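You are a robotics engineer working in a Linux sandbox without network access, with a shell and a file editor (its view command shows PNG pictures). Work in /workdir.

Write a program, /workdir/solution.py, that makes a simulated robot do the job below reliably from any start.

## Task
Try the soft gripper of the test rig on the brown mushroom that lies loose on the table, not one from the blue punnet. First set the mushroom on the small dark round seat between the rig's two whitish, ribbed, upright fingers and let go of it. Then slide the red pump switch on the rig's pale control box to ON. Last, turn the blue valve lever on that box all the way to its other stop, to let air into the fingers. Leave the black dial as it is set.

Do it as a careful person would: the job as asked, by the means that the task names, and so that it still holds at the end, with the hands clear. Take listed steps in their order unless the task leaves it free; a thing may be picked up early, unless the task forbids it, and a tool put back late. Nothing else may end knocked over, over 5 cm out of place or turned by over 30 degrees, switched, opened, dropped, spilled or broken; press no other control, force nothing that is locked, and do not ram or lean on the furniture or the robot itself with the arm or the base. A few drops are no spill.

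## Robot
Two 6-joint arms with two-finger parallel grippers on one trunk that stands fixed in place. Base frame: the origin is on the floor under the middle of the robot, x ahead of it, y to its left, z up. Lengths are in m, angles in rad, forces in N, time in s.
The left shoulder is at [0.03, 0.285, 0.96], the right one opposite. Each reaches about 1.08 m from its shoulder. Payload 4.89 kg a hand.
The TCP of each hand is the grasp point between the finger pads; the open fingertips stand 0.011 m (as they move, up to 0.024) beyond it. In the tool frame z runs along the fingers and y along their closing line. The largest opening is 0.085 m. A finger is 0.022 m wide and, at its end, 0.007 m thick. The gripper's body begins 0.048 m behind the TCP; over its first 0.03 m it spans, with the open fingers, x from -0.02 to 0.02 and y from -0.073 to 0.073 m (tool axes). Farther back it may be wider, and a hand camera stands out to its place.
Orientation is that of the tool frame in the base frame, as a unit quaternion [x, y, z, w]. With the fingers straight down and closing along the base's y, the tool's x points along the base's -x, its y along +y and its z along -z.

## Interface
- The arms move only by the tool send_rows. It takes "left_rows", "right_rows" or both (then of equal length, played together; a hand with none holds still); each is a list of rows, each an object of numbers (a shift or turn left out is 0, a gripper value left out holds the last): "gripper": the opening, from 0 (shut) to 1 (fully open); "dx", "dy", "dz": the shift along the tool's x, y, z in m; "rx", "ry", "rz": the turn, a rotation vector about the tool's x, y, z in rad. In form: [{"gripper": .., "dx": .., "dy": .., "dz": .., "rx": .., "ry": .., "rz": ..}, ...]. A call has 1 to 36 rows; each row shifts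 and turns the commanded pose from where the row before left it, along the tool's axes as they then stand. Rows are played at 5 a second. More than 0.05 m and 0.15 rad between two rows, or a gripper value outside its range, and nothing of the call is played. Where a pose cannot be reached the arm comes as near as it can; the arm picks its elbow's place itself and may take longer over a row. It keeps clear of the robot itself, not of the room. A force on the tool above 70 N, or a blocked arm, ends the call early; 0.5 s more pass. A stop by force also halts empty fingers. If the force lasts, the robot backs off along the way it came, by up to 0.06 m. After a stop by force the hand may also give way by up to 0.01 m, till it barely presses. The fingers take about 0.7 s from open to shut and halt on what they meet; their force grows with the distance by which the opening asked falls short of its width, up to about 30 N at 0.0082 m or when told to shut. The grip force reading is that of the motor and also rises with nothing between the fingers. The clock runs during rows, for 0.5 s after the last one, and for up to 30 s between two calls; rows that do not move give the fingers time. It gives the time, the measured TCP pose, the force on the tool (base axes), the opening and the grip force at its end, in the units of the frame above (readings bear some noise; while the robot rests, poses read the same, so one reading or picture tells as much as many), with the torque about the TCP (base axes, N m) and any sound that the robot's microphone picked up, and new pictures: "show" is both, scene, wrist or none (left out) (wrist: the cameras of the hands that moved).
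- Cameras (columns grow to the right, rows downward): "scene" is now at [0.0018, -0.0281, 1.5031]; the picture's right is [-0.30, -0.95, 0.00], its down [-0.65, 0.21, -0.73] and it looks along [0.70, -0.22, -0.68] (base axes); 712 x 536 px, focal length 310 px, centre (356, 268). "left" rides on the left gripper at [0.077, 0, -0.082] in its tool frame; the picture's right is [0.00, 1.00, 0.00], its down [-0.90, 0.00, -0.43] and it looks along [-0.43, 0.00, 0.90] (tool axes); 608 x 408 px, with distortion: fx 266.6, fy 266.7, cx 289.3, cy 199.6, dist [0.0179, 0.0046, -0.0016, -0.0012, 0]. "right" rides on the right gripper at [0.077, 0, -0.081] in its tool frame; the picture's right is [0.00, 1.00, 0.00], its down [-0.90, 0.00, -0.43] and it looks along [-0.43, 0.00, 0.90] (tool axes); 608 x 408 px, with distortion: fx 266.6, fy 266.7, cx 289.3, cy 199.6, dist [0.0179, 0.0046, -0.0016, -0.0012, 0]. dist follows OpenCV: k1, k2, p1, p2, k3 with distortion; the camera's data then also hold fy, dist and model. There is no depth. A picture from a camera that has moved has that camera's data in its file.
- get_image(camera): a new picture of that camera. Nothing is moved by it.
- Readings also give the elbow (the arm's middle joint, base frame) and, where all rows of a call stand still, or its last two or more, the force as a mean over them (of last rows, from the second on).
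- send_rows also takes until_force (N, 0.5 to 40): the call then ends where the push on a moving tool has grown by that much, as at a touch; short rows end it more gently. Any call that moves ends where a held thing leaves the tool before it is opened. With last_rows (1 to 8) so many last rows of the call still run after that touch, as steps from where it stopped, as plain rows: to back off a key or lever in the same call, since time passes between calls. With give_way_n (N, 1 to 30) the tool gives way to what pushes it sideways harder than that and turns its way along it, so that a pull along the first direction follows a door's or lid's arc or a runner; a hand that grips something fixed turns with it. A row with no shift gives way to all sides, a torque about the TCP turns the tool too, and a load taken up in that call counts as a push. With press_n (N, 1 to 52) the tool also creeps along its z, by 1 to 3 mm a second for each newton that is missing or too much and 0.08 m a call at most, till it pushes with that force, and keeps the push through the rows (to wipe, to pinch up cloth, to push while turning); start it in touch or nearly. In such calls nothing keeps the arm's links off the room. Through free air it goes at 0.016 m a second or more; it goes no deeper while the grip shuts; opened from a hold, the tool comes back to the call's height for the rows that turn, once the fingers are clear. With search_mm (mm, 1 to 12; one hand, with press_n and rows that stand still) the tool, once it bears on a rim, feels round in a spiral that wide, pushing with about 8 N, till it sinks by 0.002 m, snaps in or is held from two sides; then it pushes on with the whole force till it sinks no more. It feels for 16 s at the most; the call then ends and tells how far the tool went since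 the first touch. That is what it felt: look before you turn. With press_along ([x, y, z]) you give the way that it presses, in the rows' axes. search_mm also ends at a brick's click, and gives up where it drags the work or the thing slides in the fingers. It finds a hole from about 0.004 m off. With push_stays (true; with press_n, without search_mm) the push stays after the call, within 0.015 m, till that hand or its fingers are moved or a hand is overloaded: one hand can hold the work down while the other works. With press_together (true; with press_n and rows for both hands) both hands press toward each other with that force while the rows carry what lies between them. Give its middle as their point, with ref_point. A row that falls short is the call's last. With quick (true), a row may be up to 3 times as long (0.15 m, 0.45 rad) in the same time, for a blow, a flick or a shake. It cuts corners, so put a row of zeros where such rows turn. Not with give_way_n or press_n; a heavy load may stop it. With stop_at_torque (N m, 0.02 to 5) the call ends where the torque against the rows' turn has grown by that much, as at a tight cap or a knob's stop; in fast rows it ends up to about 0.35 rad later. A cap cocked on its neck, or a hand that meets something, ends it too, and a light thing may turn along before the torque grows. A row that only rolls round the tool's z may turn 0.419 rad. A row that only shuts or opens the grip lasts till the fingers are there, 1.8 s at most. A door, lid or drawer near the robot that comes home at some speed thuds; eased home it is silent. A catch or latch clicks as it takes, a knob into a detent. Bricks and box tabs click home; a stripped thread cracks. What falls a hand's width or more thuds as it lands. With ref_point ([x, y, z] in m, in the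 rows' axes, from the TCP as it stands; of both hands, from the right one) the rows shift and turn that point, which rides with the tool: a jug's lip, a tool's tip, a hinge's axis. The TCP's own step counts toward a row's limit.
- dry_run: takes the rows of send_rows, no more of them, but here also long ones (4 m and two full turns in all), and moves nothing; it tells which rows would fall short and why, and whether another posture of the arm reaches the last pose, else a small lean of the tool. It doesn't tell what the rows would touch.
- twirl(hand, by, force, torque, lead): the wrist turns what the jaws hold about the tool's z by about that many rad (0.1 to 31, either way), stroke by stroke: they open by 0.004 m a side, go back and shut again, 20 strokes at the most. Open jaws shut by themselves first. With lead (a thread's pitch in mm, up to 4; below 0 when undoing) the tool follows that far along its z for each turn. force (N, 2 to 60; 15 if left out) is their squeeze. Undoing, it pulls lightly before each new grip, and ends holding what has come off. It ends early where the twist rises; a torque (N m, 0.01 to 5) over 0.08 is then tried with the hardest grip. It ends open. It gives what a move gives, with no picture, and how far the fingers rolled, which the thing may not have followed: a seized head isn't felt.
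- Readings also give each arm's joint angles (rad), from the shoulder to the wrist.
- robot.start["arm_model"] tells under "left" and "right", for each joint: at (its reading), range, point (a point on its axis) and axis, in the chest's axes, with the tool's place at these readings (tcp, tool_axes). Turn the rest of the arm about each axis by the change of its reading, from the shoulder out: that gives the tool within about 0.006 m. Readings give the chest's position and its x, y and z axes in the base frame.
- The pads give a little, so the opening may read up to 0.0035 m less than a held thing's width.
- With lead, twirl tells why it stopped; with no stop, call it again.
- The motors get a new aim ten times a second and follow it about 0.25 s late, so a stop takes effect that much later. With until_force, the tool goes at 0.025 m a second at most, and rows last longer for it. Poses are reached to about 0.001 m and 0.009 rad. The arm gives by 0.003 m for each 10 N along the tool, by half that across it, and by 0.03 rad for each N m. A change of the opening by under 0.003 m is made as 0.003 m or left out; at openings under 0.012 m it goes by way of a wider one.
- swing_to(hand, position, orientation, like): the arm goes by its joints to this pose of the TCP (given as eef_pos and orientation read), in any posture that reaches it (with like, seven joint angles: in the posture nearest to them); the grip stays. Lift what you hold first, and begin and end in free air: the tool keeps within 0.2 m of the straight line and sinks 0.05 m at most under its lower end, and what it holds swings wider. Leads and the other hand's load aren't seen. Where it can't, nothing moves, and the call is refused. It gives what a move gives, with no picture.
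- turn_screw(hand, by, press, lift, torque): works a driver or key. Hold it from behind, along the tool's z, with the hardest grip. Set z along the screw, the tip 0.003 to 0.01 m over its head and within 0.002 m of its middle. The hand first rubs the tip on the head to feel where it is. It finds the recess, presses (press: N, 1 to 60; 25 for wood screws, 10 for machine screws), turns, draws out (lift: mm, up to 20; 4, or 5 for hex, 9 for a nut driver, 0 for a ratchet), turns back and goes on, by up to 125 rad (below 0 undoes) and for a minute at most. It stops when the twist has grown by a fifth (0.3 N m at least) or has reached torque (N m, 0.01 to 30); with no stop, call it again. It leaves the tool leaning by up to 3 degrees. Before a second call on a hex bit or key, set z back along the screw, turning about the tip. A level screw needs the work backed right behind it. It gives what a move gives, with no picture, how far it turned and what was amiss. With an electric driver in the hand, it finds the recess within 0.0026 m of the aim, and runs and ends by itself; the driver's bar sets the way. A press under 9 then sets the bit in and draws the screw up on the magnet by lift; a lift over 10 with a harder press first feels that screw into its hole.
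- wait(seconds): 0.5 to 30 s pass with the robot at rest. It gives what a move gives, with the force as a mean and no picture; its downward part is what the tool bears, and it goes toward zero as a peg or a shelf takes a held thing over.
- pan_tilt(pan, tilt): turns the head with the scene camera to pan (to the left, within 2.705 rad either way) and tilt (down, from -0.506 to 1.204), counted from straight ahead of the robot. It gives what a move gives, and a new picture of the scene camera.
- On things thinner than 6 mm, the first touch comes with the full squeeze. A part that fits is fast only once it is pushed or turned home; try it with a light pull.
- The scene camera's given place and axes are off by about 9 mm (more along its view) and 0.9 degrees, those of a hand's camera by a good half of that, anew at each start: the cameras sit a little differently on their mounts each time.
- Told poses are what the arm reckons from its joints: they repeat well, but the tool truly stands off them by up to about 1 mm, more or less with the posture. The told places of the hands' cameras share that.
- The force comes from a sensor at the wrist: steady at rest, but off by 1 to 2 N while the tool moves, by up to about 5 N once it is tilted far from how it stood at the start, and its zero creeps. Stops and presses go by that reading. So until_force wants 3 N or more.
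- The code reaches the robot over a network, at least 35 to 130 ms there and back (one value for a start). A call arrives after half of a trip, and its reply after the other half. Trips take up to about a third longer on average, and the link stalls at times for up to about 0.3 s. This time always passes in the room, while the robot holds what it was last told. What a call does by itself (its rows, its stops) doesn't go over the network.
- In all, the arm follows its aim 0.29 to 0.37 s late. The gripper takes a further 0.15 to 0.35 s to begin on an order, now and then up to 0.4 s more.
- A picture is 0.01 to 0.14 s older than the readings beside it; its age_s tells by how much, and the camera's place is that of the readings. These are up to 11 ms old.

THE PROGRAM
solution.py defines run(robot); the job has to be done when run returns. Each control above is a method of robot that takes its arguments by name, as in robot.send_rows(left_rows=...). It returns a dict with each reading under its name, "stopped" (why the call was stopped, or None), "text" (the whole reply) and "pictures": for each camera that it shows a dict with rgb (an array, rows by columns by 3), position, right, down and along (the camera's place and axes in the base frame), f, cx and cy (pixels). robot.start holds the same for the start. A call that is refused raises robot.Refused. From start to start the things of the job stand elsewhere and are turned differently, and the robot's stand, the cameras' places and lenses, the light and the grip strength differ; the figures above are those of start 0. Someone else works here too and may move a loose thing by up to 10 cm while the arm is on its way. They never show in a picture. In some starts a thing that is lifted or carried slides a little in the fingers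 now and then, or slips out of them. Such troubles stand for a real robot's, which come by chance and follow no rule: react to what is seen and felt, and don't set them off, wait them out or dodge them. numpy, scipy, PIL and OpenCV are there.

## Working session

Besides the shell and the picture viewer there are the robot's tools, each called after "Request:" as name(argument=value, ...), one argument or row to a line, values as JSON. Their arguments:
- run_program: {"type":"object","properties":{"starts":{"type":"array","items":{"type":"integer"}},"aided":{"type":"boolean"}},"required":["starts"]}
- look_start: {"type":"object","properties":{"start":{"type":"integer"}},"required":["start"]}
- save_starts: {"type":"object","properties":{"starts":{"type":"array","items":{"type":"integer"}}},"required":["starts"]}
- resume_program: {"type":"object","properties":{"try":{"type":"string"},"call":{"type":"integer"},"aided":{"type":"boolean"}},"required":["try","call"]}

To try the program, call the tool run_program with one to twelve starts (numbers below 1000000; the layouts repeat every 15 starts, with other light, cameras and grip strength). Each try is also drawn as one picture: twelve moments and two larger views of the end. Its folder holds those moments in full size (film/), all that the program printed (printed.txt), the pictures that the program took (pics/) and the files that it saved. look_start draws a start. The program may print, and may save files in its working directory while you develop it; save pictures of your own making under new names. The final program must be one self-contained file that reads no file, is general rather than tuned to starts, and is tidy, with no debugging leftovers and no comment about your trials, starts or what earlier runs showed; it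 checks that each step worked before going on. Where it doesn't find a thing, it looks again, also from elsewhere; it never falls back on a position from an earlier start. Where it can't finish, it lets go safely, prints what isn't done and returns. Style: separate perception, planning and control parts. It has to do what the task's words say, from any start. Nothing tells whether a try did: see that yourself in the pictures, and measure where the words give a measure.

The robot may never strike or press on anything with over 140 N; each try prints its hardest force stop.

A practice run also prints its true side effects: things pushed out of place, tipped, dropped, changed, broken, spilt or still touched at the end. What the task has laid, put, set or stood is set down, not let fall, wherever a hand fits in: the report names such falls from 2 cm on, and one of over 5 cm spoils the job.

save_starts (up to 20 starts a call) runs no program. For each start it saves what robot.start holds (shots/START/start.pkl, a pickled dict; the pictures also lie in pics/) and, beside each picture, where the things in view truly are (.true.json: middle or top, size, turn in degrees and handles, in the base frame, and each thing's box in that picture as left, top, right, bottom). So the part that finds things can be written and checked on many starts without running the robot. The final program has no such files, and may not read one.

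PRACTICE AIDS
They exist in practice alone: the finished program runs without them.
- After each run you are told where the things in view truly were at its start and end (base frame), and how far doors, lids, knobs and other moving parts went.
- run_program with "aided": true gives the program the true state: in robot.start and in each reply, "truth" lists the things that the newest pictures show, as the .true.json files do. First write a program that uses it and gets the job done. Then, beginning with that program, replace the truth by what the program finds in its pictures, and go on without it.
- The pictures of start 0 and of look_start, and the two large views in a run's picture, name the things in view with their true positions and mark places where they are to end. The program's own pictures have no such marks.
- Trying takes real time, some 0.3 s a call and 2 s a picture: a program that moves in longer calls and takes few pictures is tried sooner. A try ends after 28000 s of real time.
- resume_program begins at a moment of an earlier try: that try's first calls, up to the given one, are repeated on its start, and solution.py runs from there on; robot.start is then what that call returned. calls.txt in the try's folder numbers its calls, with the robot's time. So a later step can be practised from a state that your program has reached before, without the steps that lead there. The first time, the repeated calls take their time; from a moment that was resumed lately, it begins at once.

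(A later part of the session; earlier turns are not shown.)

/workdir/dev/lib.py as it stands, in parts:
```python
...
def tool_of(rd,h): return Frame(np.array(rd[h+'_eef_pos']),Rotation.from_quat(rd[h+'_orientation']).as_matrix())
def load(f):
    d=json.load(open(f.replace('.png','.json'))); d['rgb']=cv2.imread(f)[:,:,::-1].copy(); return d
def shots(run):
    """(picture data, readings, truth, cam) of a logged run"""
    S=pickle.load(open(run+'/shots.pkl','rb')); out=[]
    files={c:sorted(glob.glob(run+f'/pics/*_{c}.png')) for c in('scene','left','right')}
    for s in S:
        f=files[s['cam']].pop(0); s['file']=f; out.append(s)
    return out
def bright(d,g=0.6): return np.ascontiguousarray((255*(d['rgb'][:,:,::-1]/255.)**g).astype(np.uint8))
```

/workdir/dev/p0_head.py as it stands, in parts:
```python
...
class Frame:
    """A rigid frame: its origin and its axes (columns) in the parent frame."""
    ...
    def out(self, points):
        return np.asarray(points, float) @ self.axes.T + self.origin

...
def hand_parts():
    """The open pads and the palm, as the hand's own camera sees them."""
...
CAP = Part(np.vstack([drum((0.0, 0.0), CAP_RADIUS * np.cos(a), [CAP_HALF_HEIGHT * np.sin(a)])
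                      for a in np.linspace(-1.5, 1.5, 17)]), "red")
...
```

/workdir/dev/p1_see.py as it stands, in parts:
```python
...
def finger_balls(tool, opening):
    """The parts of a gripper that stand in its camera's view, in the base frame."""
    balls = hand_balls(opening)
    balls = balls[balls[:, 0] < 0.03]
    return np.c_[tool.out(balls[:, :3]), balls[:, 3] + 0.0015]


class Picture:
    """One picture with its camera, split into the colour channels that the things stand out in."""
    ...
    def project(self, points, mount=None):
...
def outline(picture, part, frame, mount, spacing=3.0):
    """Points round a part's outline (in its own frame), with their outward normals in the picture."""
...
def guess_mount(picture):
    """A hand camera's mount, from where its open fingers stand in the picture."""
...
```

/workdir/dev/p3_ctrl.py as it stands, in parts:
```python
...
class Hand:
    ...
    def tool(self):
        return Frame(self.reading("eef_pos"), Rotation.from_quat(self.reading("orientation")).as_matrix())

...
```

```bash
cd /workdir && cat dev/p1_see.py
```

```text
# ======================================================================
# Perception
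# ======================================================================
# A mount is how far a camera really sits off its told place: a shift and a turn in its own axes.

MOUNT_SPREAD = np.array([0.005, 0.005, 0.008, 0.010, 0.010, 0.010])
LEAST_EDGE = {"dark": 0.008, "red": 0.012, "blue": 0.02}


def sight_blocked(eye, points, rig=None, balls=()):
    """Which points are hidden from `eye` by a ball, or by a fixture that they are not part of."""
    points = np.atleast_2d(points)
    hidden = np.zeros(len(points), bool)
    rays = points - eye
    if len(balls):
        offsets = balls[:, :3] - eye
        share = np.clip(rays @ offsets.T / np.sum(rays ** 2, axis=1)[:, None], 0, 1)
        hidden |= np.any(np.linalg.norm(share[..., None] * rays[:, None] - offsets, axis=2) < balls[:, 3], axis=1)
    if rig is not None:
        boxes = np.array(list(FIXTURES.values())).reshape(-1, 3, 2)
        eye, points = rig.into(eye), rig.into(points)
        cuts = (boxes - eye[:, None]) / (points - eye + 1e-12)[:, None, :, None]
        enter, leave = cuts.min(axis=3).max(axis=2), cuts.max(axis=3).min(axis=2)
        own = np.all((points[:, None] > boxes[..., 0] - 0.002) & (points[:, None] < boxes[..., 1] + 0.002), axis=2)
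        hidden |= np.any((enter < leave) & (enter < 1) & (leave > 0) & ~own, axis=1)
    return hidden


def finger_balls(tool, opening):
    """The parts of a gripper that stand in its camera's view, in the base frame."""
    balls = hand_balls(opening)
    balls = balls[balls[:, 0] < 0.03]
    return np.c_[tool.out(balls[:, :3]), balls[:, 3] + 0.0015]


class Picture:
    """One picture with its camera, split into the colour channels that the things stand out in."""

    def __init__(self, data, mount=np.zeros(6), tool=None, in_view=np.zeros((0, 4))):
        self.told = Frame(np.array(data["position"], float), np.c_[data["right"], data["down"], data["along"]])
        self.focal = np.array([data["f"], data.get("fy", data["f"])])
        self.centre = np.array([data["cx"], data["cy"]])
        self.distortion = np.array(data.get("dist", np.zeros(5)), float)
        self.mount, self.tool, self.in_view = mount, tool, in_view
        rgb = cv2.GaussianBlur(np.asarray(data["rgb"], np.float32), (0, 0), 0.7)
        log = np.log(rgb + 10)
        self.size = np.array(rgb.shape[1::-1])
        self.channels = {"dark": -rgb.mean(axis=2) / 255, "dim": -log.mean(axis=2), "light": log.mean(axis=2),
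                         "red": log[..., 0] - log[..., 1], "blue": log[..., 2] - log[..., 0],
                         "green": 2 * log[..., 1] - log[..., 0] - log[..., 2]}

    def camera(self, mount=None):
        mount = self.mount if mount is None else mount
        return Frame(self.told.out(mount[:3]), self.told.axes @ turned(mount[3:]))

    def project(self, points, mount=None):
        local = self.camera(mount).into(points)
        x, y = np.moveaxis(np.clip(local[..., :2] / np.maximum(local[..., 2:], 1e-6), -3, 3), -1, 0)
        k1, k2, p1, p2, k3 = self.distortion
        r2 = x * x + y * y
        gain = 1 + np.polyval([k3, k2, k1, 0], np.minimum(r2, 2.5))
        bent = [x * gain + 2 * p1 * x * y + p2 * (r2 + 2 * x * x), y * gain + 2 * p2 * x * y + p1 * (r2 + 2 * y * y)]
        return np.stack(bent, axis=-1) * self.focal + self.centre

    def holds(self, pixels, border=4):
        return np.all((pixels > border) & (pixels < self.size - 1 - border), axis=-1)

    def shows(self, points, rig=None):
        return self.holds(self.project(points)) & ~sight_blocked(self.camera().origin, points, rig, self.in_view)

    def sample(self, channel, pixels):
        return ndimage.map_coordinates(self.channels[channel], [pixels[..., 1], pixels[..., 0]], order=1, mode="nearest")

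    def at(self, channel, points):
        return self.sample(channel, self.project(points))

    def edges(self, channel, pixels, normals, reach):
        """Along each normal, the nearby place where the channel falls most, and whether it is an edge."""
        steps = np.arange(-reach - 1, reach + 1.25, 0.5)
        lines = pixels[:, None] + steps[:, None] * normals[:, None]
        along = (normals @ [[0, 1], [-1, 0]])[:, None]
        profile = np.mean([self.sample(channel, lines + k * along) for k in (-1.5, 0, 1.5)], axis=0)
        fall = -2 * ndimage.gaussian_filter1d(profile, 1.5, axis=1, order=1, mode="nearest")
        best = np.argmax((fall * np.exp(-0.5 * (steps / (reach + 1)) ** 2))[:, 1:-1], axis=1) + 1
        before, peak, after = (fall[np.arange(len(best)), best + k] for k in (-1, 0, 1))
        offset = steps[best] + 0.25 * np.clip((after - before) / np.maximum(2 * peak - before - after, 1e-9), -2, 2)
        return pixels + offset[:, None] * normals, (peak > LEAST_EDGE[channel]) & (np.abs(offset) < reach)


def outline(picture, part, frame, mount, spacing=3.0):
    """Points round a part's outline (in its own frame), with their outward normals in the picture."""
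    pixels = picture.project(frame.out(part.corners), mount)
    hull = cv2.convexHull(pixels.astype(np.float32), returnPoints=False)[:, 0]
    ring = np.r_[hull, hull[0]]
    sides = np.diff(pixels[ring], axis=0) + 1e-9
    marks = np.r_[0.0, np.cumsum(np.linalg.norm(sides, axis=1))]
    stops = np.linspace(0, marks[-1], int(np.clip(marks[-1] / spacing, 8, 120)), endpoint=False)
    points = np.stack([np.interp(stops, marks, column) for column in part.corners[ring].T], axis=1)
    normals = unit(sides[np.searchsorted(marks, stops, side="right") - 1]) @ [[0, -1], [1, 0]]
    keep = part.shown(points) if part.shown else np.ones(len(points), bool)
    return points[keep], normals[keep]


def fit_outlines(sightings, guess, priors, reaches, rig=None):
    """Adjust numbers until the outlines of parts lie on the edges in pictures.

    A sighting is (picture, parts, locate), where locate(numbers) gives the parts' frame and
    the camera's mount. Returns the numbers, and for each sighting the share of its visible
    outline that lies on an edge.
    """
    numbers = np.array(guess, float)
    for reach in reaches:
        matches = []
        for picture, parts, locate in sightings:
            frame, mount = locate(numbers)
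            pieces = []
            for part in parts:
                points, normals = outline(picture, part, frame, mount)
                world = frame.out(points)
                keep = picture.holds(picture.project(world, mount))
                if frame is not picture.tool:
                    keep &= ~sight_blocked(picture.camera(mount).origin, world, rig, picture.in_view)
                targets, found = picture.edges(part.channel, picture.project(world[keep], mount), normals[keep], reach)
                pieces.append((points[keep], normals[keep], targets, found))
            matches.append([np.concatenate(column) for column in zip(*pieces)])

        def misses(values):
            result = []
            for (picture, _, locate), (points, normals, targets, found) in zip(sightings, matches):
                frame, mount = locate(values)
                result.append(np.sum((picture.project(frame.out(points), mount) - targets) * normals, axis=1)[found])
            return result

        def residuals(values):
            miss, scale = np.concatenate(misses(values)), reach / 4
            return np.r_[np.sign(miss) * np.sqrt(np.log1p((miss / scale) ** 2)), priors(values)]

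        numbers = least_squares(residuals, numbers, x_scale="jac", max_nfev=15).x
    return numbers, [np.sum(np.abs(miss) < 1.5) / max(len(match[0]), 15) for miss, match in zip(misses(numbers), matches)]


def guess_mount(picture):
    """A hand camera's mount, from where its open fingers stand in the picture."""
    parts = hand_parts()
    points, normals = map(np.concatenate, zip(*(outline(picture, p, picture.tool, np.zeros(6), 6.0) for p in parts)))
    smooth = cv2.GaussianBlur(picture.channels["light"], (0, 0), 2.0)
    slope = np.stack(np.gradient(smooth)[::-1], axis=-1)
    slope /= np.linalg.norm(slope, axis=2, keepdims=True) + 0.03
    side, depth = np.arange(-0.012, 0.0121, 0.001), np.arange(-0.02, 0.0201, 0.002)
    shifts = block(side, side, depth)
    pixels = picture.project(picture.tool.out(points) - (shifts @ picture.told.axes.T)[:, None], np.zeros(6))
    columns, rows = np.moveaxis(np.clip(np.round(pixels), 0, picture.size - 1).astype(int), -1, 0)
    score = (np.sum(slope[rows, columns] * normals, axis=2) * picture.holds(pixels)).sum(axis=1)
    mount, _ = fit_outlines([(picture, parts, lambda m: (picture.tool, m))], np.r_[shifts[score.argmax()], 0, 0, 0],
                            lambda m: 3 * m / MOUNT_SPREAD, (5, 3))
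    return mount


def ground_grid(centre, half_size, cell):
    ticks = np.arange(-half_size, half_size, cell)
    return np.stack(np.meshgrid(ticks, ticks, [0.0], indexing="ij"), axis=-1)[:, :, 0] + centre


# Spots that together give the rig away: place, channel, largest size, clear contrast, weight.
RIG_SPOTS = [
    ((0.165, 0.078, 0.097), "red", 0.05, 0.30, 2.0),
    ((0.171, -0.063, 0.101), "blue", 0.06, 0.25, 1.5),
    ((0.168, 0.005, 0.098), "dim", 0.06, 0.70, 1.0),
    ((0.000, 0.000, 0.052), "dim", 0.06, 0.40, 1.0),
    ((0.070, -0.045, 0.021), "blue", 0.03, 0.12, 0.5),
    ((0.000, 0.050, 0.035), "light", 0.07, 0.25, 0.5),
    ((0.000, -0.050, 0.035), "light", 0.07, 0.25, 0.5),
]


def search_rig(picture, centre, half_size, headings, cell=0.004):
    """The place and heading at which the rig's coloured spots match best, and how well (0 to 1)."""
    grid = ground_grid(centre, half_size + 0.2, cell)
    maps = []
    for place, channel, size, contrast, weight in RIG_SPOTS:
        pixels = picture.project(grid + place[2] * UP)
        disc = cv2.getStructuringElement(cv2.MORPH_ELLIPSE, (int(size / cell) | 1,) * 2)
        spots = cv2.morphologyEx(picture.sample(channel, pixels), cv2.MORPH_TOPHAT, disc) * picture.holds(pixels)
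        maps.append(weight * np.tanh(cv2.GaussianBlur(spots, (0, 0), 0.005 / cell) / contrast))
    rim, best = int(0.2 / cell), (-1.0, None)
    inner = len(grid) - 2 * rim
    for heading in headings:
        starts = rim + np.round(Frame.upright([0, 0, 0], heading).out([s[0] for s in RIG_SPOTS]) / cell).astype(int)
        score = sum(m[i:i + inner, j:j + inner] for m, (i, j, _) in zip(maps, starts))
        i, j = np.unravel_index(score.argmax(), score.shape)
        if score[i, j] > best[0]:
            best = score[i, j], Frame.upright(grid[i + rim, j + rim], heading)
    return best[1], best[0] / sum(s[4] for s in RIG_SPOTS)


def read_controls(picture, rig):
    """How far the switch is slid and where the valve lever points."""
    travels = np.linspace(-0.004, SWITCH_TRAVEL + 0.004, 49)
    knob = block(*(np.linspace(c - h, c + h, 5) for c, h in zip(SWITCH_OFF, SWITCH_HALF)), (PANEL_TOP, SWITCH_TOP))
    red = [picture.at("red", rig.out(knob + [travel, 0, 0])).mean() for travel in travels]
    angles = np.radians(np.arange(115.0, 246.0))
    lever = block(np.linspace(0.018, LEVER_LENGTH, 5), np.linspace(-1, 1, 5) * LEVER_HALF_WIDTH, (0.094, VALVE_TOP))
    blue = [picture.at("blue", rig.out(Frame.upright([*VALVE_PIVOT, 0], a).out(lever))).mean() for a in angles]
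    return travels[np.argmax(red)], angles[np.argmax(blue)]


def fit_rig(pictures, rig, mount, travel, angle):
    """The rig's place and the hand camera's mount from close pictures, and how well they match."""
    parts = RIG_PARTS + [switch_part(travel), lever_part(angle)]
    guess = np.r_[rig.origin, rig.heading, mount]
    sightings = [(p, parts, lambda n: (Frame.upright(n[:3], n[3]), n[4:])) for p in pictures]
    sightings += [(p, hand_parts(), lambda n, p=p: (p.tool, n[4:])) for p in pictures]
    numbers, shares = fit_outlines(sightings, guess, lambda n: np.r_[(n[:4] - guess[:4]) / 0.05, n[4:] / MOUNT_SPREAD],
                                   (8, 5, 3, 3), rig)
    return Frame.upright(numbers[:3], numbers[3]), numbers[4:], shares


def round_spots(picture, channel, centre, half_size, least, cell=0.004):
    """Places where a thing of about a mushroom's size stands out all round, clearest first."""
    grid = ground_grid(centre, half_size + 0.05, cell)
    pixels = picture.project(grid)
    view = picture.sample(channel, pixels)
    middle, fine = cv2.GaussianBlur(view, (0, 0), 0.009 / cell), cv2.GaussianBlur(view, (0, 0), 0.004 / cell)
    ring = np.round(0.042 / cell * level(np.arange(12) * np.pi / 6)[:, :2]).astype(int)
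    contrast = middle - np.sort([np.roll(fine, shift, axis=(0, 1)) for shift in ring], axis=0)[-3]
    peaks = (contrast == ndimage.maximum_filter(contrast, int(0.05 / cell))) & (contrast > least)
    peaks &= picture.holds(pixels) & np.all(np.abs(grid - centre)[..., :2] < half_size, axis=-1)
    order = np.argsort(-contrast[peaks])
    return grid[peaks][order], contrast[peaks][order]
```

```bash
cd /workdir && cat dev/p2_plan.py dev/p3_ctrl.py
```

```text
# ======================================================================
# Planning
# ======================================================================
# A pose is the vector (x, y, z, spin, pitch, roll) of the TCP: fingers down, leant
# by pitch (away from the hand camera) and roll, then turned by spin about the vertical.

FINGERS_DOWN = np.diag([-1.0, 1.0, -1.0])
POSE_WEIGHTS = np.array([1.0, 1.0, 1.0, 0.12, 0.25, 0.25])


def pose_axes(poses):
    poses = np.asarray(poses, float)
    lean = np.stack([poses[..., 5], -poses[..., 4], np.zeros_like(poses[..., 4])], axis=-1)
    return turned(poses[..., 3:4] * UP) @ turned(lean) @ FINGERS_DOWN


def shifted(pose, shift):
    return pose + np.r_[shift, 0.0, 0.0, 0.0]


def subdivided(corners, step):
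    """Poses along a polyline, at most `step` apart."""
    poses = [corners[0]]
    for a, b in zip(corners[:-1], corners[1:]):
        count = int(np.linalg.norm((b - a) * POSE_WEIGHTS) / step) + 2
        poses.extend(np.linspace(a, b, count)[1:])
    return np.array(poses)


class Arm:
    """Closed-form kinematics of one arm, in its elbow-up posture."""

    UPPER_ARM, FOREARM, WRIST, FLANGE_TO_TCP = 0.425, 0.392, 0.100, 0.242
    SHOULDER_OFFSET, ELBOW_OFFSET, WRIST_OFFSET = 0.138, 0.007, 0.134
    LIMITS = np.array([[-1.6, 1.6], [-1.0, 1.7], [0.28, 2.70], [-0.9, 3.3], [0.45, 2.69], [-2.95, 2.95]])

    def __init__(self, name, start):
        self.name = name
        self.side = 1.0 if name == "left" else -1.0
        self.base = np.array(start["chest position"]) + start["arm_model"][name]["point"][0]
        self.park = np.array([0.40, self.side * 0.52, 1.33, 0.0, 0.0, 0.0])

    def bearing(self, point):
        return float(np.arctan2(point[1] - self.base[1], point[0] - self.base[0]))

    def solve(self, poses):
        """For each pose: the joint angles, whether they exist, and the links as capsules."""
        axes = pose_axes(poses)
        tool_x, tool_z = axes[:, :, 0], axes[:, :, 2]
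        centre = poses[:, :3] - self.FLANGE_TO_TCP * tool_z
        away = centre - self.base
        radius = np.hypot(away[:, 0], away[:, 1])
        pan = np.arctan2(away[:, 1], away[:, 0]) + self.side * np.arcsin(self.WRIST_OFFSET / np.maximum(radius, 0.14))
        ahead, across = level(pan), level(pan + np.pi / 2)
        inward = -self.side * across
        wrist_axis = unit(np.cross(tool_z, across) + 1e-9)
        wrist = centre - self.WRIST * wrist_axis
        out, high = np.sum((wrist - self.base) * ahead, axis=1), wrist[:, 2] - self.base[2]
        bend = (out ** 2 + high ** 2 - self.UPPER_ARM ** 2 - self.FOREARM ** 2) / (2 * self.UPPER_ARM * self.FOREARM)
        bend = np.arccos(np.clip(bend, -1, 1))
        lift = np.arctan2(out, high) - np.arctan2(self.FOREARM * np.sin(bend),
                                                  self.UPPER_ARM + self.FOREARM * np.cos(bend))
        nod = lift + bend + np.arctan2(wrist_axis[:, 2], np.sum(wrist_axis * ahead, axis=1))
        sway = np.arccos(np.clip(np.sum(tool_z * inward, axis=1), -1, 1))
        twist = np.arctan2(np.sum(tool_x * np.cross(tool_z, wrist_axis), axis=1), -np.sum(tool_x * wrist_axis, axis=1))
        twist = poses[:, 3] - pan + wrapped(twist - poses[:, 3] + pan)
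        joints = np.stack([-self.side * pan, lift, bend, nod, sway, self.side * twist], axis=1)
        exists = np.all((joints > self.LIMITS[:, 0]) & (joints < self.LIMITS[:, 1]), axis=1) & (radius > 0.21)
        elbow = self.base + self.UPPER_ARM * (np.sin(lift)[:, None] * ahead + np.cos(lift)[:, None] * UP)
        forearm_end = wrist - (self.WRIST_OFFSET - self.ELBOW_OFFSET) * inward
        links = [(self.base + self.SHOULDER_OFFSET * inward, elbow + self.SHOULDER_OFFSET * inward, 0.056, 11),
                 (elbow, elbow + 0.15 * inward, 0.066, 4),
                 (elbow + self.ELBOW_OFFSET * inward, forearm_end, 0.046, 12),
                 (forearm_end - 0.02 * inward, wrist, 0.046, 5),
                 (wrist - 0.025 * wrist_axis, centre, 0.046, 4),
                 (centre - 0.025 * tool_z, centre + 0.08 * tool_z, 0.046, 4)]
        return joints, exists, links

    @staticmethod
    def link_balls(links):
        centres = np.concatenate([np.linspace(a, b, count, axis=1) for a, b, _, count in links], axis=1)
        return centres, np.concatenate([np.full(count, radius) for _, _, radius, count in links])

    def pose_of(self, tool, joints):
        """The pose vector of a measured tool frame."""
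        tool_z = tool.axes[:, 2]
        hinge = np.cross(-UP, tool_z)
        lean = hinge * np.arctan2(np.linalg.norm(hinge), -tool_z[2]) / max(np.linalg.norm(hinge), 1e-9)
        spin = Frame(tool.origin, turned(-lean) @ tool.axes @ FINGERS_DOWN).heading
        rough = self.side * (joints[6] - joints[0])
        spin = rough + wrapped(spin - rough)
        lean = turned(-spin * UP) @ lean
        return np.r_[tool.origin, spin, -lean[1], lean[0]]


class Space:
    """The room in which one arm may move with a given opening and load."""

    LINK_MARGIN = 0.012

    def __init__(self, arm, rig, balls, opening, load=None, ignore=()):
        self.arm, self.rig = arm, rig
        self.balls = np.reshape(balls, (-1, 4))
        self.hand = hand_balls(opening) if load is None else np.vstack([hand_balls(opening), load])
        boxes = np.array([box for name, box in FIXTURES.items() if name not in ignore]).reshape(-1, 3, 2)
        self.middles, self.halves = boxes.mean(axis=2), (boxes[:, :, 1] - boxes[:, :, 0]) / 2

    def clearance(self, poses):
        """The smallest gap between robot and room at each pose; -1 where it is out of reach."""
        poses = np.atleast_2d(poses)
        _, exists, links = self.arm.solve(poses)
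        centres, radii = self.arm.link_balls(links)
        hand = poses[:, None, :3] + self.hand[:, :3] @ pose_axes(poses).transpose(0, 2, 1)
        centres = np.concatenate([centres, hand], axis=1)[exists]
        radii = np.r_[radii + self.LINK_MARGIN, self.hand[:, 3]]
        local = self.rig.into(centres)
        gaps = np.full(centres.shape[:2], np.inf)
        for middle, half in zip(self.middles, self.halves):
            gaps = np.minimum(gaps, np.linalg.norm(np.maximum(np.abs(local - middle) - half, 0), axis=2))
        for ball in self.balls:
            gaps = np.minimum(gaps, np.linalg.norm(centres - ball[:3], axis=2) - ball[3])
        result = np.full(len(poses), -1.0)
        result[exists] = (gaps - radii).min(axis=1)
        return result

    def least_clearance(self, corners):
        return self.clearance(subdivided(corners, 0.008)).min()

    def route(self, start, goal, margin=0.025, keep_lean=False):
        """Corners of a free path (two random trees, then shortened), or None.

        The margin shrinks near either end to what that end itself has.
        """
        ends = np.array([start, goal])
        end_gaps = np.maximum(self.clearance(ends), -0.02) - 0.002

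        def free(a, b):
            poses = subdivided([a, b], 0.012)
            distance = np.linalg.norm((poses[:, None] - ends) * POSE_WEIGHTS, axis=2)
            needed = np.minimum(margin, (end_gaps + 0.15 * np.maximum(distance - 0.02, 0)).min(axis=1))
            return np.all((self.clearance(poses) >= needed) | (distance[:, 0] < 0.004))

        if free(start, goal):
            return [start, goal]
        rng = np.random.default_rng(0)
        spread = np.array([0.15, 0.15, 0.10, 0.5, 0.0, 0.0] if keep_lean else [0.15, 0.15, 0.2, 0.5, 0.3, 0.3])
        trees = [[start]], [[goal]]
        for attempt in range(500):
            noise = rng.normal(size=6) * spread * min(0.15 + attempt / 50, 1.5)
            noise[2] = abs(noise[2])
            sample = start + rng.random() * (goal - start) + noise
            if self.clearance(sample)[0] < min(margin, end_gaps.min()):
                continue
            joined = []
            for tree in trees:
                branch = min(tree, key=lambda b: np.linalg.norm((b[-1] - sample) * POSE_WEIGHTS))
                if free(branch[-1], sample):
                    tree.append(branch + [sample])
                    joined.append(branch)
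            if len(joined) == 2:
                return self.shortened(joined[0] + [sample] + joined[1][::-1], free)
        return None

    @staticmethod
    def shortened(corners, free):
        path, at = [corners[0]], 0
        while at < len(corners) - 1:
            at = next(k for k in range(len(corners) - 1, at, -1) if k == at + 1 or free(corners[at], corners[k]))
            path.append(corners[at])
        return path


# ======================================================================
# Control
# ======================================================================

ROW_KEYS = ("dx", "dy", "dz", "rx", "ry", "rz")
ROWS_PER_CALL = 36


def paced(corners, speed):
    """One pose per row along a polyline, easing into and out of `speed` (m/s)."""
    corners = np.array(corners)
    legs = np.diff(corners, axis=0)
    stride = speed / 5
    cost = np.maximum(np.linalg.norm(legs[:, :3], axis=1) / stride,
                      np.abs(legs[:, 3:]).sum(axis=1) / min(0.13, 4 * stride))
    marks = np.r_[0.0, np.cumsum(cost + 1e-9)]
    count = int(np.ceil(marks[-1])) + 2
    shares = np.minimum(np.minimum(np.arange(1, count + 1), np.arange(count, 0, -1)), 3)
    stops = np.r_[0.0, np.cumsum(shares)] * marks[-1] / shares.sum()
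    return np.stack([np.interp(stops, marks, column) for column in corners.T], axis=1)


def rows_through(poses):
    """The tool-frame steps that lead through these poses."""
    axes = pose_axes(poses)
    rows = []
    for k in range(len(poses) - 1):
        shift = (poses[k + 1, :3] - poses[k, :3]) @ axes[k]
        turn = Rotation.from_matrix(axes[k].T @ axes[k + 1]).as_rotvec()
        rows.append(dict(zip(ROW_KEYS, map(float, np.r_[shift, turn]))))
    return rows


class Hand:
    """Moves one arm and its gripper, and keeps its newest readings."""

    def __init__(self, robot, name, readings):
        self.robot, self.name, self.readings = robot, name, readings
        self.arm = Arm(name, robot.start)
        self.mount = np.zeros(6)

    def reading(self, key):
        return np.array(self.readings[f"{self.name}_{key}"], float)

    @property
    def tool(self):
        return Frame(self.reading("eef_pos"), Rotation.from_quat(self.reading("orientation")).as_matrix())

    @property
    def pose(self):
        return self.arm.pose_of(self.tool, self.reading("joint angles"))

    @property
    def opening(self):
        return float(np.clip(self.reading("gripper_width"), 0.0, FULL_OPENING))

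    def play(self, rows, **options):
        """Send rows; returns why they were stopped, or None."""
        for first in range(0, len(rows), ROWS_PER_CALL):
            reply = self.robot.send_rows(**{f"{self.name}_rows": rows[first:first + ROWS_PER_CALL]}, **options)
            self.readings.update(reply)
            if reply["stopped"]:
                return reply["stopped"]
        return None

    def follow(self, corners, speed=0.2, **options):
        return self.play(rows_through(paced([self.pose, *corners], speed)), **options)

    def set_opening(self, opening):
        return self.play([{"gripper": float(np.clip(opening / FULL_OPENING, 0.0, 1.0))}] * 2)

    def rest(self, seconds=0.5):
        """Stand still; returns the mean force on the tool."""
        self.readings.update(self.robot.wait(seconds=seconds))
        return self.reading("contact_force")
```

```bash
cd /workdir && cat dev/logbot.py dev/lib.py dev/e2.py dev/mont.py; cat shots/1/*.true.json 2>/dev/null | head -5; ls shots/1 shots/1/pics
```

```text
class LogRobot:
    """dev only: logs each call, stores pictures with readings and truth"""
    STD=('eef_pos','orientation','contact_force','ft_torque','gripper_width','grip_force','joint angles','elbow')
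    def __init__(s,r):
        s.r=r; s.start=r.start; s.Refused=r.Refused; s.T={}; s.n=0; s.last=dict(r.start); s.shots=[]; s.note(r.start)
    def note(s,rep):
        s.last.update(rep)
        for t in rep.get('truth',[]) or []: s.T[t['name']]=t
        for c,p in (rep.get('pictures') or {}).items():
            s.shots.append(dict(n=s.n,cam=c,readings={k:v for k,v in s.last.items() if k not in('pictures','truth','text')},truth=dict(s.T)))
            import pickle
            pickle.dump(s.shots,open('shots.pkl','wb'))
    def __getattr__(s,name):
        def call(**kw):
            rep=getattr(s.r,name)(**kw); s.n+=1; s.note(rep)
            hs=[h for h in('left','right') if h+'_rows' in kw]
            if hs: s.hs=hs
            o=f'  #{s.n} {name} '+str({k:(len(v) if k.endswith('t_rows') else v) for k,v in kw.items()})
            if 'time' in rep:
                o+=f" t={rep['time']}"
                for h in s.__dict__.get('hs',[]): o+=f" p={rep[h+'_eef_pos']} F={rep[h+'_contact_force']} w={rep[h+'_gripper_width']} g={rep[h+'_grip_force']}"
            if name!='get_image':
                ex=[l for l in rep['text'].split('\n') if not l.split(':')[0].endswith(s.STD) and not l.startswith(('time','chest','head pan')) and 'joints allow' not in l]
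                if ex: o+=' | '+' | '.join(ex)
            print(o); return rep
        return call
import pickle,time,json,glob,sys
exec(compile(''.join(open(f'dev/{n}.py').read() for n in ('p0_head','p1_see','p2_plan','p3_ctrl')),'parts','exec'))
np.set_printoptions(suppress=True,linewidth=200)
def truth(s):
    T={}
    for c in ['scene','left','right']:
        for t in json.load(open(f'shots/{s}/pics/000_{c}.true.json'))['things']: T[t['name']]=t
    return T
def true_rig(T):
    se=T['seat between the soft fingers']; return Frame.upright(np.array(se['top'])-[0,0,SEAT_TOP],np.radians(se['yaw']+90))
def start(s): return pickle.load(open(f'shots/{s}/start.pkl','rb'))
def tool_of(rd,h): return Frame(np.array(rd[h+'_eef_pos']),Rotation.from_quat(rd[h+'_orientation']).as_matrix())
def load(f):
    d=json.load(open(f.replace('.png','.json'))); d['rgb']=cv2.imread(f)[:,:,::-1].copy(); return d
def shots(run):
    """(picture data, readings, truth, cam) of a logged run"""
    S=pickle.load(open(run+'/shots.pkl','rb')); out=[]
    files={c:sorted(glob.glob(run+f'/pics/*_{c}.png')) for c in('scene','left','right')}
    for s in S:
        f=files[s['cam']].pop(0); s['file']=f; out.append(s)
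    return out
def bright(d,g=0.6): return np.ascontiguousarray((255*(d['rgb'][:,:,::-1]/255.)**g).astype(np.uint8))
def run(robot):
    robot=LogRobot(robot); T=robot.T
    rd=dict(robot.start); L,R=Hand(robot,'left',rd),Hand(robot,'right',rd)
    for h in (L,R):
        p=h.pose; p[2]=1.33; h.follow([p,h.arm.park])
    robot.get_image(camera='scene')
    se=T['seat between the soft fingers']; rig=Frame.upright(np.array(se['top'])-[0,0,SEAT_TOP],np.radians(se['yaw']+90))
    h=L
    def pic(c=None):
        robot.get_image(camera=c or h.name); print('      ',{k:T['brown mushroom'][k] for k in('centre','tilt','yaw','foot_top_z')},T['air pump switch']['now'],T['air valve']['now'])
    def go(p,**kw):
        p=np.array(p,float); path=Space(h.arm,rig,[],h.opening).route(h.pose,p); print('route',len(path)); h.follow(path[1:],**kw); print('   err',(h.pose-p).round(4))
    m=np.array(T['brown mushroom']['centre']); m[2]=0.824
    print(robot.dry_run(left_rows=[{'dx':-0.3,'dz':0.2},{'dx':-0.5}]))
    print(robot.dry_run(left_rows=[{'dx':-0.1,'dz':0.2}]))
    go([*rig.out([0.06,0,0.16]),0,0.2,0]); pic()
    go([*(m+[0,0,0.1]),-1.57,0.0,0]); pic()
    go([*(m+[0,0.06,0.03]),-1.57,0.8,0]); pic()
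    go([*(m+[0,0.03,0.025]),-1.57,0.75,0]); pic()
    go([*(m+[0,0,0.06]),-1.57,0.0,0]); pic()
    h.follow([np.r_[m+[0,0,0.007],-1.57,0,0]],0.06); pic()
    h.set_opening(0.056); h.set_opening(0.047); h.rest(); pic()
    h.follow([np.r_[m+[0,0,0.05],-1.57,0,0]],0.06); h.rest(); pic()
    c=rig.out([0,0,SEAT_TOP+0.031])
    h.follow([np.r_[c+[-0.08,0,0.015],-1.57,0,0],np.r_[c+[0,0,0.012],-1.57,0,0]],0.12); h.rest(); pic()
    h.follow([np.r_[c+[0,0,-0.004],-1.57,0,0]],0.006,until_force=3); h.rest(); pic()
    h.set_opening(0.065); pic()
    h.follow([np.r_[c+[0,0,0.08],-1.57,0,0]],0.06); pic()
    h.set_opening(0)
    # switch
    o=np.array([-1.57,0,0.35]); z=pose_axes(np.r_[0,0,0,o])[:,2]; print(z)
    def tip(u,v,w): return np.r_[rig.out([u,v,w])-tip_reach(0)*z,o]
    go(tip(0.14,0.078,0.13)); pic()
    h.follow([tip(0.14,0.078,0.096)],0.03); h.rest(); pic()
    for k in range(14):
        s=h.follow([tip(0.144+0.002*k,0.078,0.096)],0.02); f=h.rest()
        if k%3==0: pic()
        if np.linalg.norm(f)>15: break
    pic()
    h.follow([tip(0.15,0.078,0.097),tip(0.15,0.078,0.14)],0.04); pic()
    o=np.array([-0.7,0.65,0]); z=pose_axes(np.r_[0,0,0,o])[:,2]
    def arc(a,w=0.104):
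        p=np.r_[VALVE_PIVOT,0]+0.024*level(a)-0.014*level(a+np.pi/2); return tip(p[0],p[1],w)
    go(arc(np.radians(118),0.14)); pic()
    h.follow([arc(np.radians(118))],0.03,until_force=5); h.rest(); pic()
    for k,a in enumerate(range(124,260,6)):
        s=h.follow([arc(np.radians(a))],0.02); f=h.rest(); print('a',a)
        if k%2==0: pic()
        if np.linalg.norm(f)>18: break
    pic()
    h.follow([arc(np.radians(a-15)),arc(np.radians(a-15),0.14)],0.04); pic()
    go([*rig.out([0.06,0,0.16]),0,0.2,0]); h.set_opening(0.085); pic()
import sys,cv2,numpy as np
out=sys.argv[1]; cols=int(sys.argv[2]); fs=sys.argv[3:]
ims=[]
for f in fs:
    im=cv2.imread(f)
    if 'scene' not in f and 'film' not in f: im=cv2.rotate(im,cv2.ROTATE_180)
    im=im.copy()
    cv2.putText(im,f.replace('runs/','').replace('pics/','')[-30:],(3,14),0,0.5,(0,255,255),1)
    ims.append(im)
H=max(i.shape[0] for i in ims);W=max(i.shape[1] for i in ims)
rows=-(-len(ims)//cols)
M=np.zeros((rows*H,cols*W,3),np.uint8)
for k,i in enumerate(ims): M[k//cols*H:k//cols*H+i.shape[0],k%cols*W:k%cols*W+i.shape[1]]=i
cv2.imwrite(out,M)
shots/1:
pics
start.pkl

shots/1/pics:
000_left.json
000_left.png
000_left.true.json
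000_right.json
000_right.png
000_right.true.json
000_scene.json
000_scene.png
000_scene.true.json
```

```bash
cd /workdir && ls runs/003_start1 runs/003_start1/pics | head -70; python3 - <<'E'
import json
for t in json.load(open('shots/1/pics/000_scene.true.json'))['things']: print(t)
E
```

```text
runs/003_start1:
calls.txt
film
film.png
pics
printed.txt
shots.pkl
solution.py

runs/003_start1/pics:
000_left.json
000_left.png
000_right.json
000_right.png
000_scene.json
000_scene.png
004_scene.json
004_scene.png
009_left.json
009_left.png
011_left.json
011_left.png
014_left.json
014_left.png
016_left.json
016_left.png
018_left.json
018_left.png
021_left.json
021_left.png
025_left.json
025_left.png
029_left.json
029_left.png
033_left.json
033_left.png
037_left.json
037_left.png
039_left.json
039_left.png
042_left.json
042_left.png
045_left.json
045_left.png
049_left.json
049_left.png
052_left.json
052_left.png
061_left.json
061_left.png
069_left.json
069_left.png
078_left.json
078_left.png
086_left.json
086_left.png
087_left.json
087_left.png
090_left.json
090_left.png
092_left.json
092_left.png
096_left.json
096_left.png
099_left.json
099_left.png
105_left.json
105_left.png
111_left.json
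111_left.png
{'name': 'brown mushroom', 'centre': [0.377, 0.186, 0.819], 'size': [0.049, 0.048, 0.038], 'yaw': 75.0, 'tilt': 0, 'foot_top_z': [0.8, 0.838], 'box': [265, 331, 289, 353]}
{'name': 'seat between the soft fingers', 'top': [0.705, -0.1, 0.853], 'size': [0.056, 0.056], 'yaw': -90.0}
{'name': 'air pump switch', 'centre': [0.867, -0.022, 0.897], 'handles': [[0.867, -0.022, 0.899]], 'moves': 'slides', 'axis': [1.0, 0.0, 0.0], 'now': 0.0, 'shut_open': [0.0, 0.016], 'box': [380, 176, 387, 183]}
{'name': 'air valve', 'centre': [0.875, -0.16, 0.901], 'handles': [[0.866, -0.15, 0.906]], 'moves': 'turns', 'axis': [0.0, 0.0, 1.0], 'pivot': [0.883, -0.17, 0.888], 'now': -50.0, 'shut_open': [-50.0, 50.0], 'box': [425, 173, 440, 185]}
{'name': 'tester lever', 'centre': [0.602, -0.33, 1.122], 'handles': [[0.61, -0.334, 1.185]], 'moves': 'turns', 'axis': [0.0, -1.0, 0.0], 'pivot': [0.592, -0.314, 1.05], 'now': -0.0, 'shut_open': [0.0, 90.0], 'box': [547, 121, 587, 209]}
{'name': 'force gauge', 'centre': [0.511, -0.28, 1.042], 'moves': 'slides', 'axis': [0.0, 0.0, -1.0], 'now': -0.0, 'shut_open': [0.0, 0.065], 'box': [496, 171, 560, 287]}
{'name': 'gauge zero key', 'centre': [0.478, -0.296, 0.995], 'handles': [[0.477, -0.296, 0.995]], 'moves': 'slides', 'axis': [1.0, 0.0, 0.0], 'now': -0.0, 'shut_open': [0.0, 0.002], 'box': [525, 259, 535, 266]}
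{'name': 'gauge power key', 'centre': [0.478, -0.264, 0.995], 'handles': [[0.477, -0.264, 0.995]], 'moves': 'slides', 'axis': [1.0, 0.0, 0.0], 'now': -0.0, 'shut_open': [0.0, 0.002], 'box': [508, 259, 518, 266]}
{'name': 'right soft finger tip', 'centre': [0.705, -0.146, 0.908], 'moves': 'turns', 'axis': [-1.0, 0.0, 0.0], 'pivot': [0.705, -0.142, 0.897], 'now': -0.0, 'shut_open': [0.0, 40.0], 'box': [430, 211, 436, 222]}
{'name': 'right soft finger upper link', 'centre': [0.705, -0.147, 0.885], 'moves': 'turns', 'axis': [-1.0, 0.0, 0.0], 'pivot': [0.705, -0.142, 0.874], 'now': -0.1, 'shut_open': [0.0, 40.0], 'box': [428, 218, 435, 229]}
{'name': 'right soft finger lower link', 'centre': [0.705, -0.147, 0.862], 'moves': 'turns', 'axis': [-1.0, 0.0, 0.0], 'pivot': [0.705, -0.142, 0.851], 'now': -0.1, 'shut_open': [0.0, 40.0], 'box': [427, 226, 434, 236]}
{'name': 'left soft finger tip', 'centre': [0.705, -0.054, 0.908], 'moves': 'turns', 'axis': [1.0, 0.0, 0.0], 'pivot': [0.705, -0.058, 0.897], 'now': -0.0, 'shut_open': [0.0, 40.0], 'box': [392, 210, 398, 220]}
```

View /workdir/start0/pics/000_scene.png

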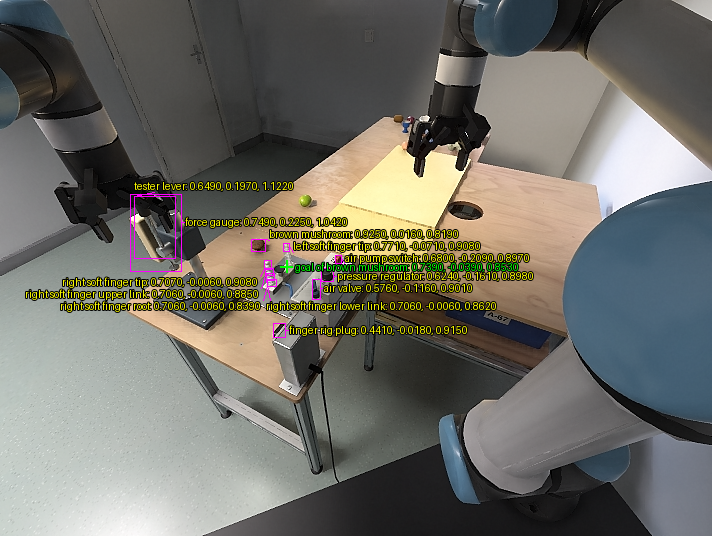

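```bash
cd /workdir && P=runs/003_start1/pics; python3 dev/mont.py /tmp/m.png 3 $P/009_left.png $P/011_left.png $P/014_left.png $P/016_left.png $P/018_left.png $P/021_left.png $P/033_left.png $P/042_left.png $P/111_left.png
```

```text
(no output)
```

View /tmp/m.png

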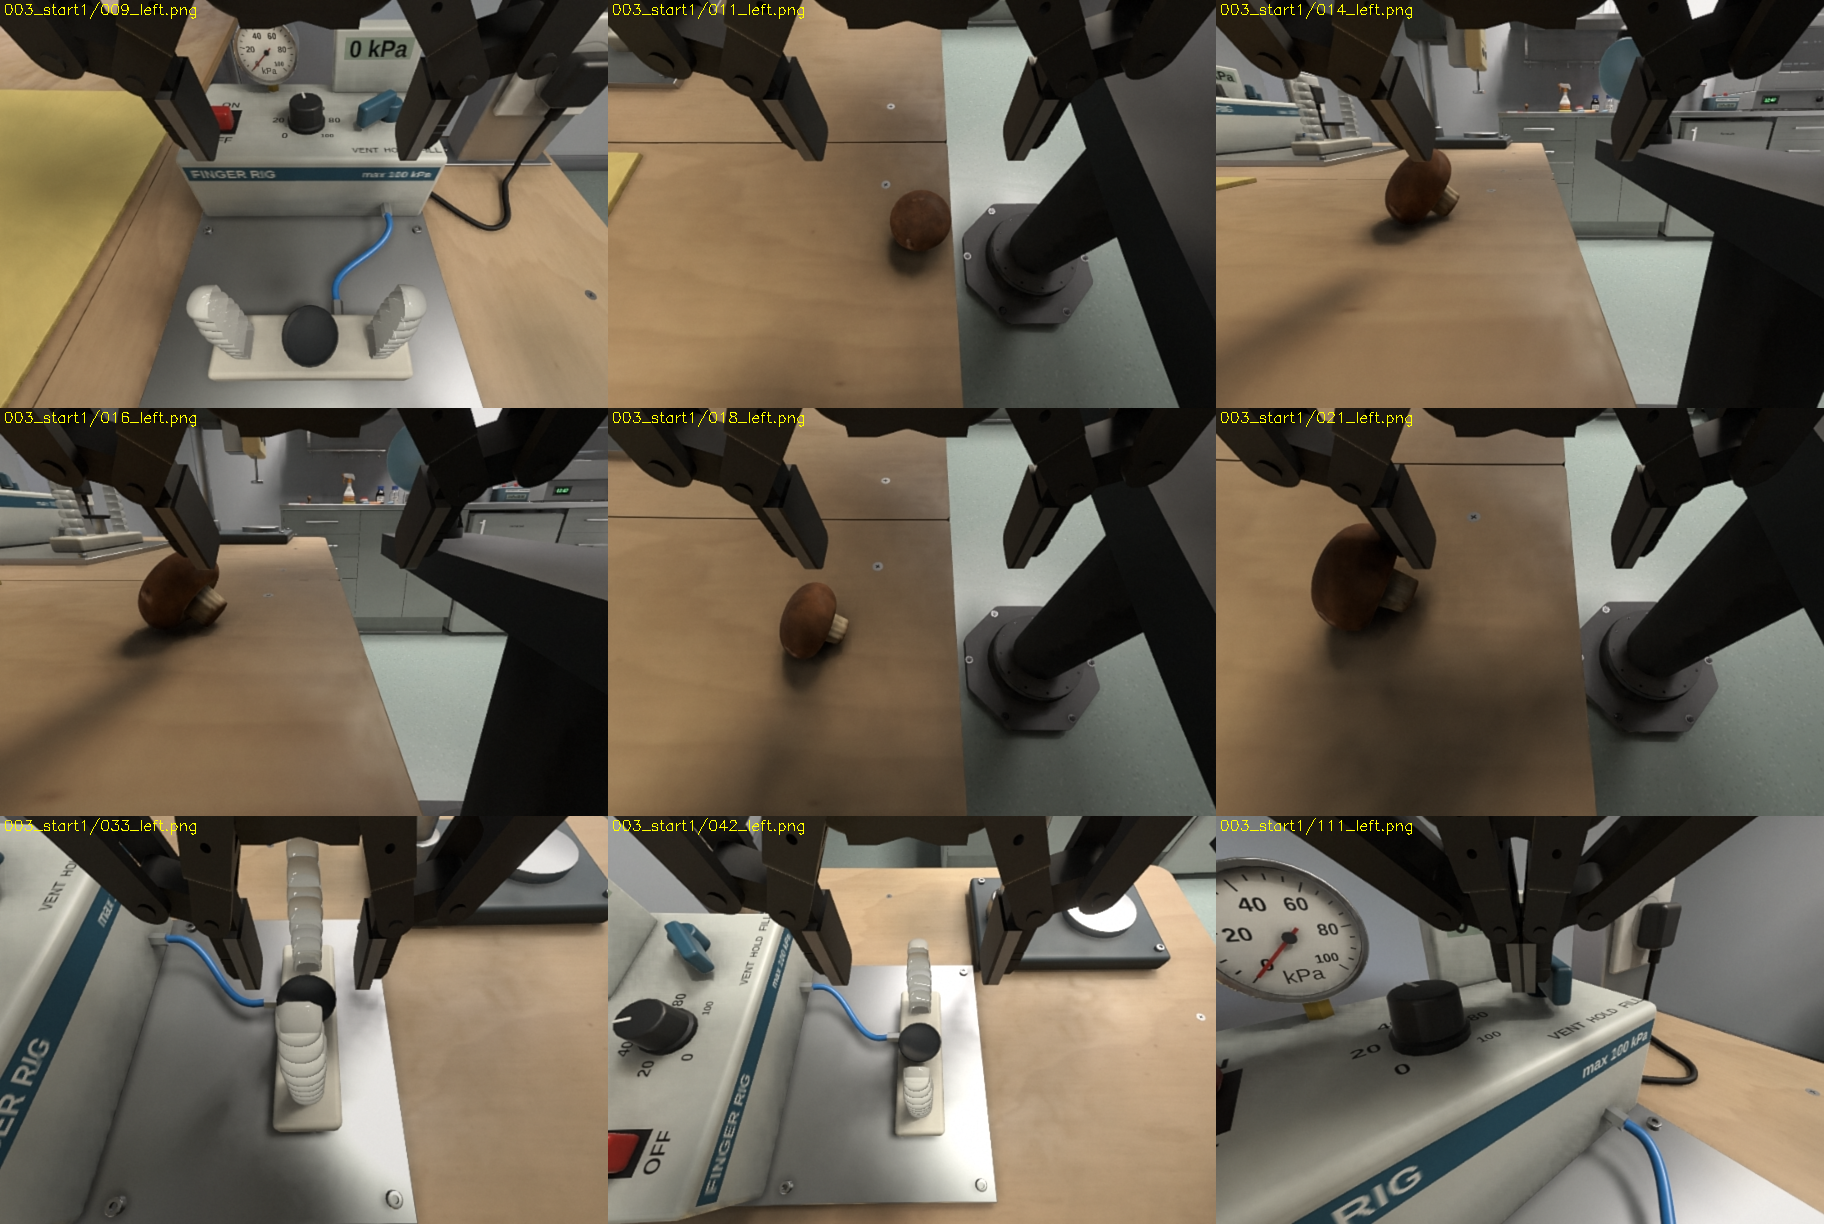

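```bash
cd /workdir && cat >> dev/lib.py <<'E'
def draw(im,pic,parts,frame,mount,col=(0,255,0),S=1):
    for part in parts:
        pts,n=outline(pic,part,frame,mount); px=pic.project(frame.out(pts),mount)
        for p,q in zip(px,n):
            p=(p+0.5)*S-0.5
            if np.all(np.abs(p)<5000): cv2.circle(im,tuple(np.round(p).astype(int)),0 if S==1 else 1,col,-1)
def hand_pic(s,mount=np.zeros(6)):
    d=load(s['file']); h=s['cam']; tool=tool_of(s['readings'],h)
    return Picture(d,mount,tool,finger_balls(tool,min(s['readings'][h+'_gripper_width'],0.085))),d
E
cat > dev/t7.py <<'E'
exec(open('dev/lib.py').read())
S=shots('runs/003_start1')
ims=[]
for s in S:
    if s['cam']!='left' or s['readings']['left_gripper_width']<0.084: continue
    pic,d=hand_pic(s); t=time.time(); m=guess_mount(pic); print(s['file'][-12:],m.round(4),round(time.time()-t,2))
    im=cv2.resize(bright(d),None,fx=2,fy=2,interpolation=cv2.INTER_CUBIC); draw(im,pic,hand_parts(),pic.tool,m,S=2); ims.append(im[440:])
pts,n=outline(pic,CAP,Frame(pic.tool.out([0,0,0.05]),np.eye(3)),m); px=pic.project(pic.tool.out([0,0,0.05])+pts,m); print('outward',np.mean(np.sum((px-px.mean(0))*n,axis=1)>0))
cv2.imwrite('/tmp/m.png',np.vstack(ims[1:4]))
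E
python3 dev/t7.py
```

```text
000_left.png [-0.0048 -0.0006 -0.0099  0.0008 -0.0025  0.0025] 0.2
009_left.png [-0.0048 -0.0005 -0.0101  0.0013 -0.0024  0.002 ] 0.14
011_left.png [-0.0055 -0.0001 -0.0097  0.0012 -0.0011  0.0051] 0.13
014_left.png [-0.0048  0.0052 -0.0206 -0.0008 -0.0076  0.0023] 0.14
016_left.png [-0.0042  0.0049 -0.0207 -0.003  -0.0077  0.0035] 0.13
018_left.png [-0.0052 -0.0003 -0.0093  0.0011 -0.0024  0.0033] 0.13
021_left.png [-0.0056 -0.0001 -0.0095  0.001  -0.0023  0.0026] 0.12
164_left.png [-0.005  -0.0004 -0.0099  0.0016 -0.002   0.0031] 0.12
outward 1.0
```

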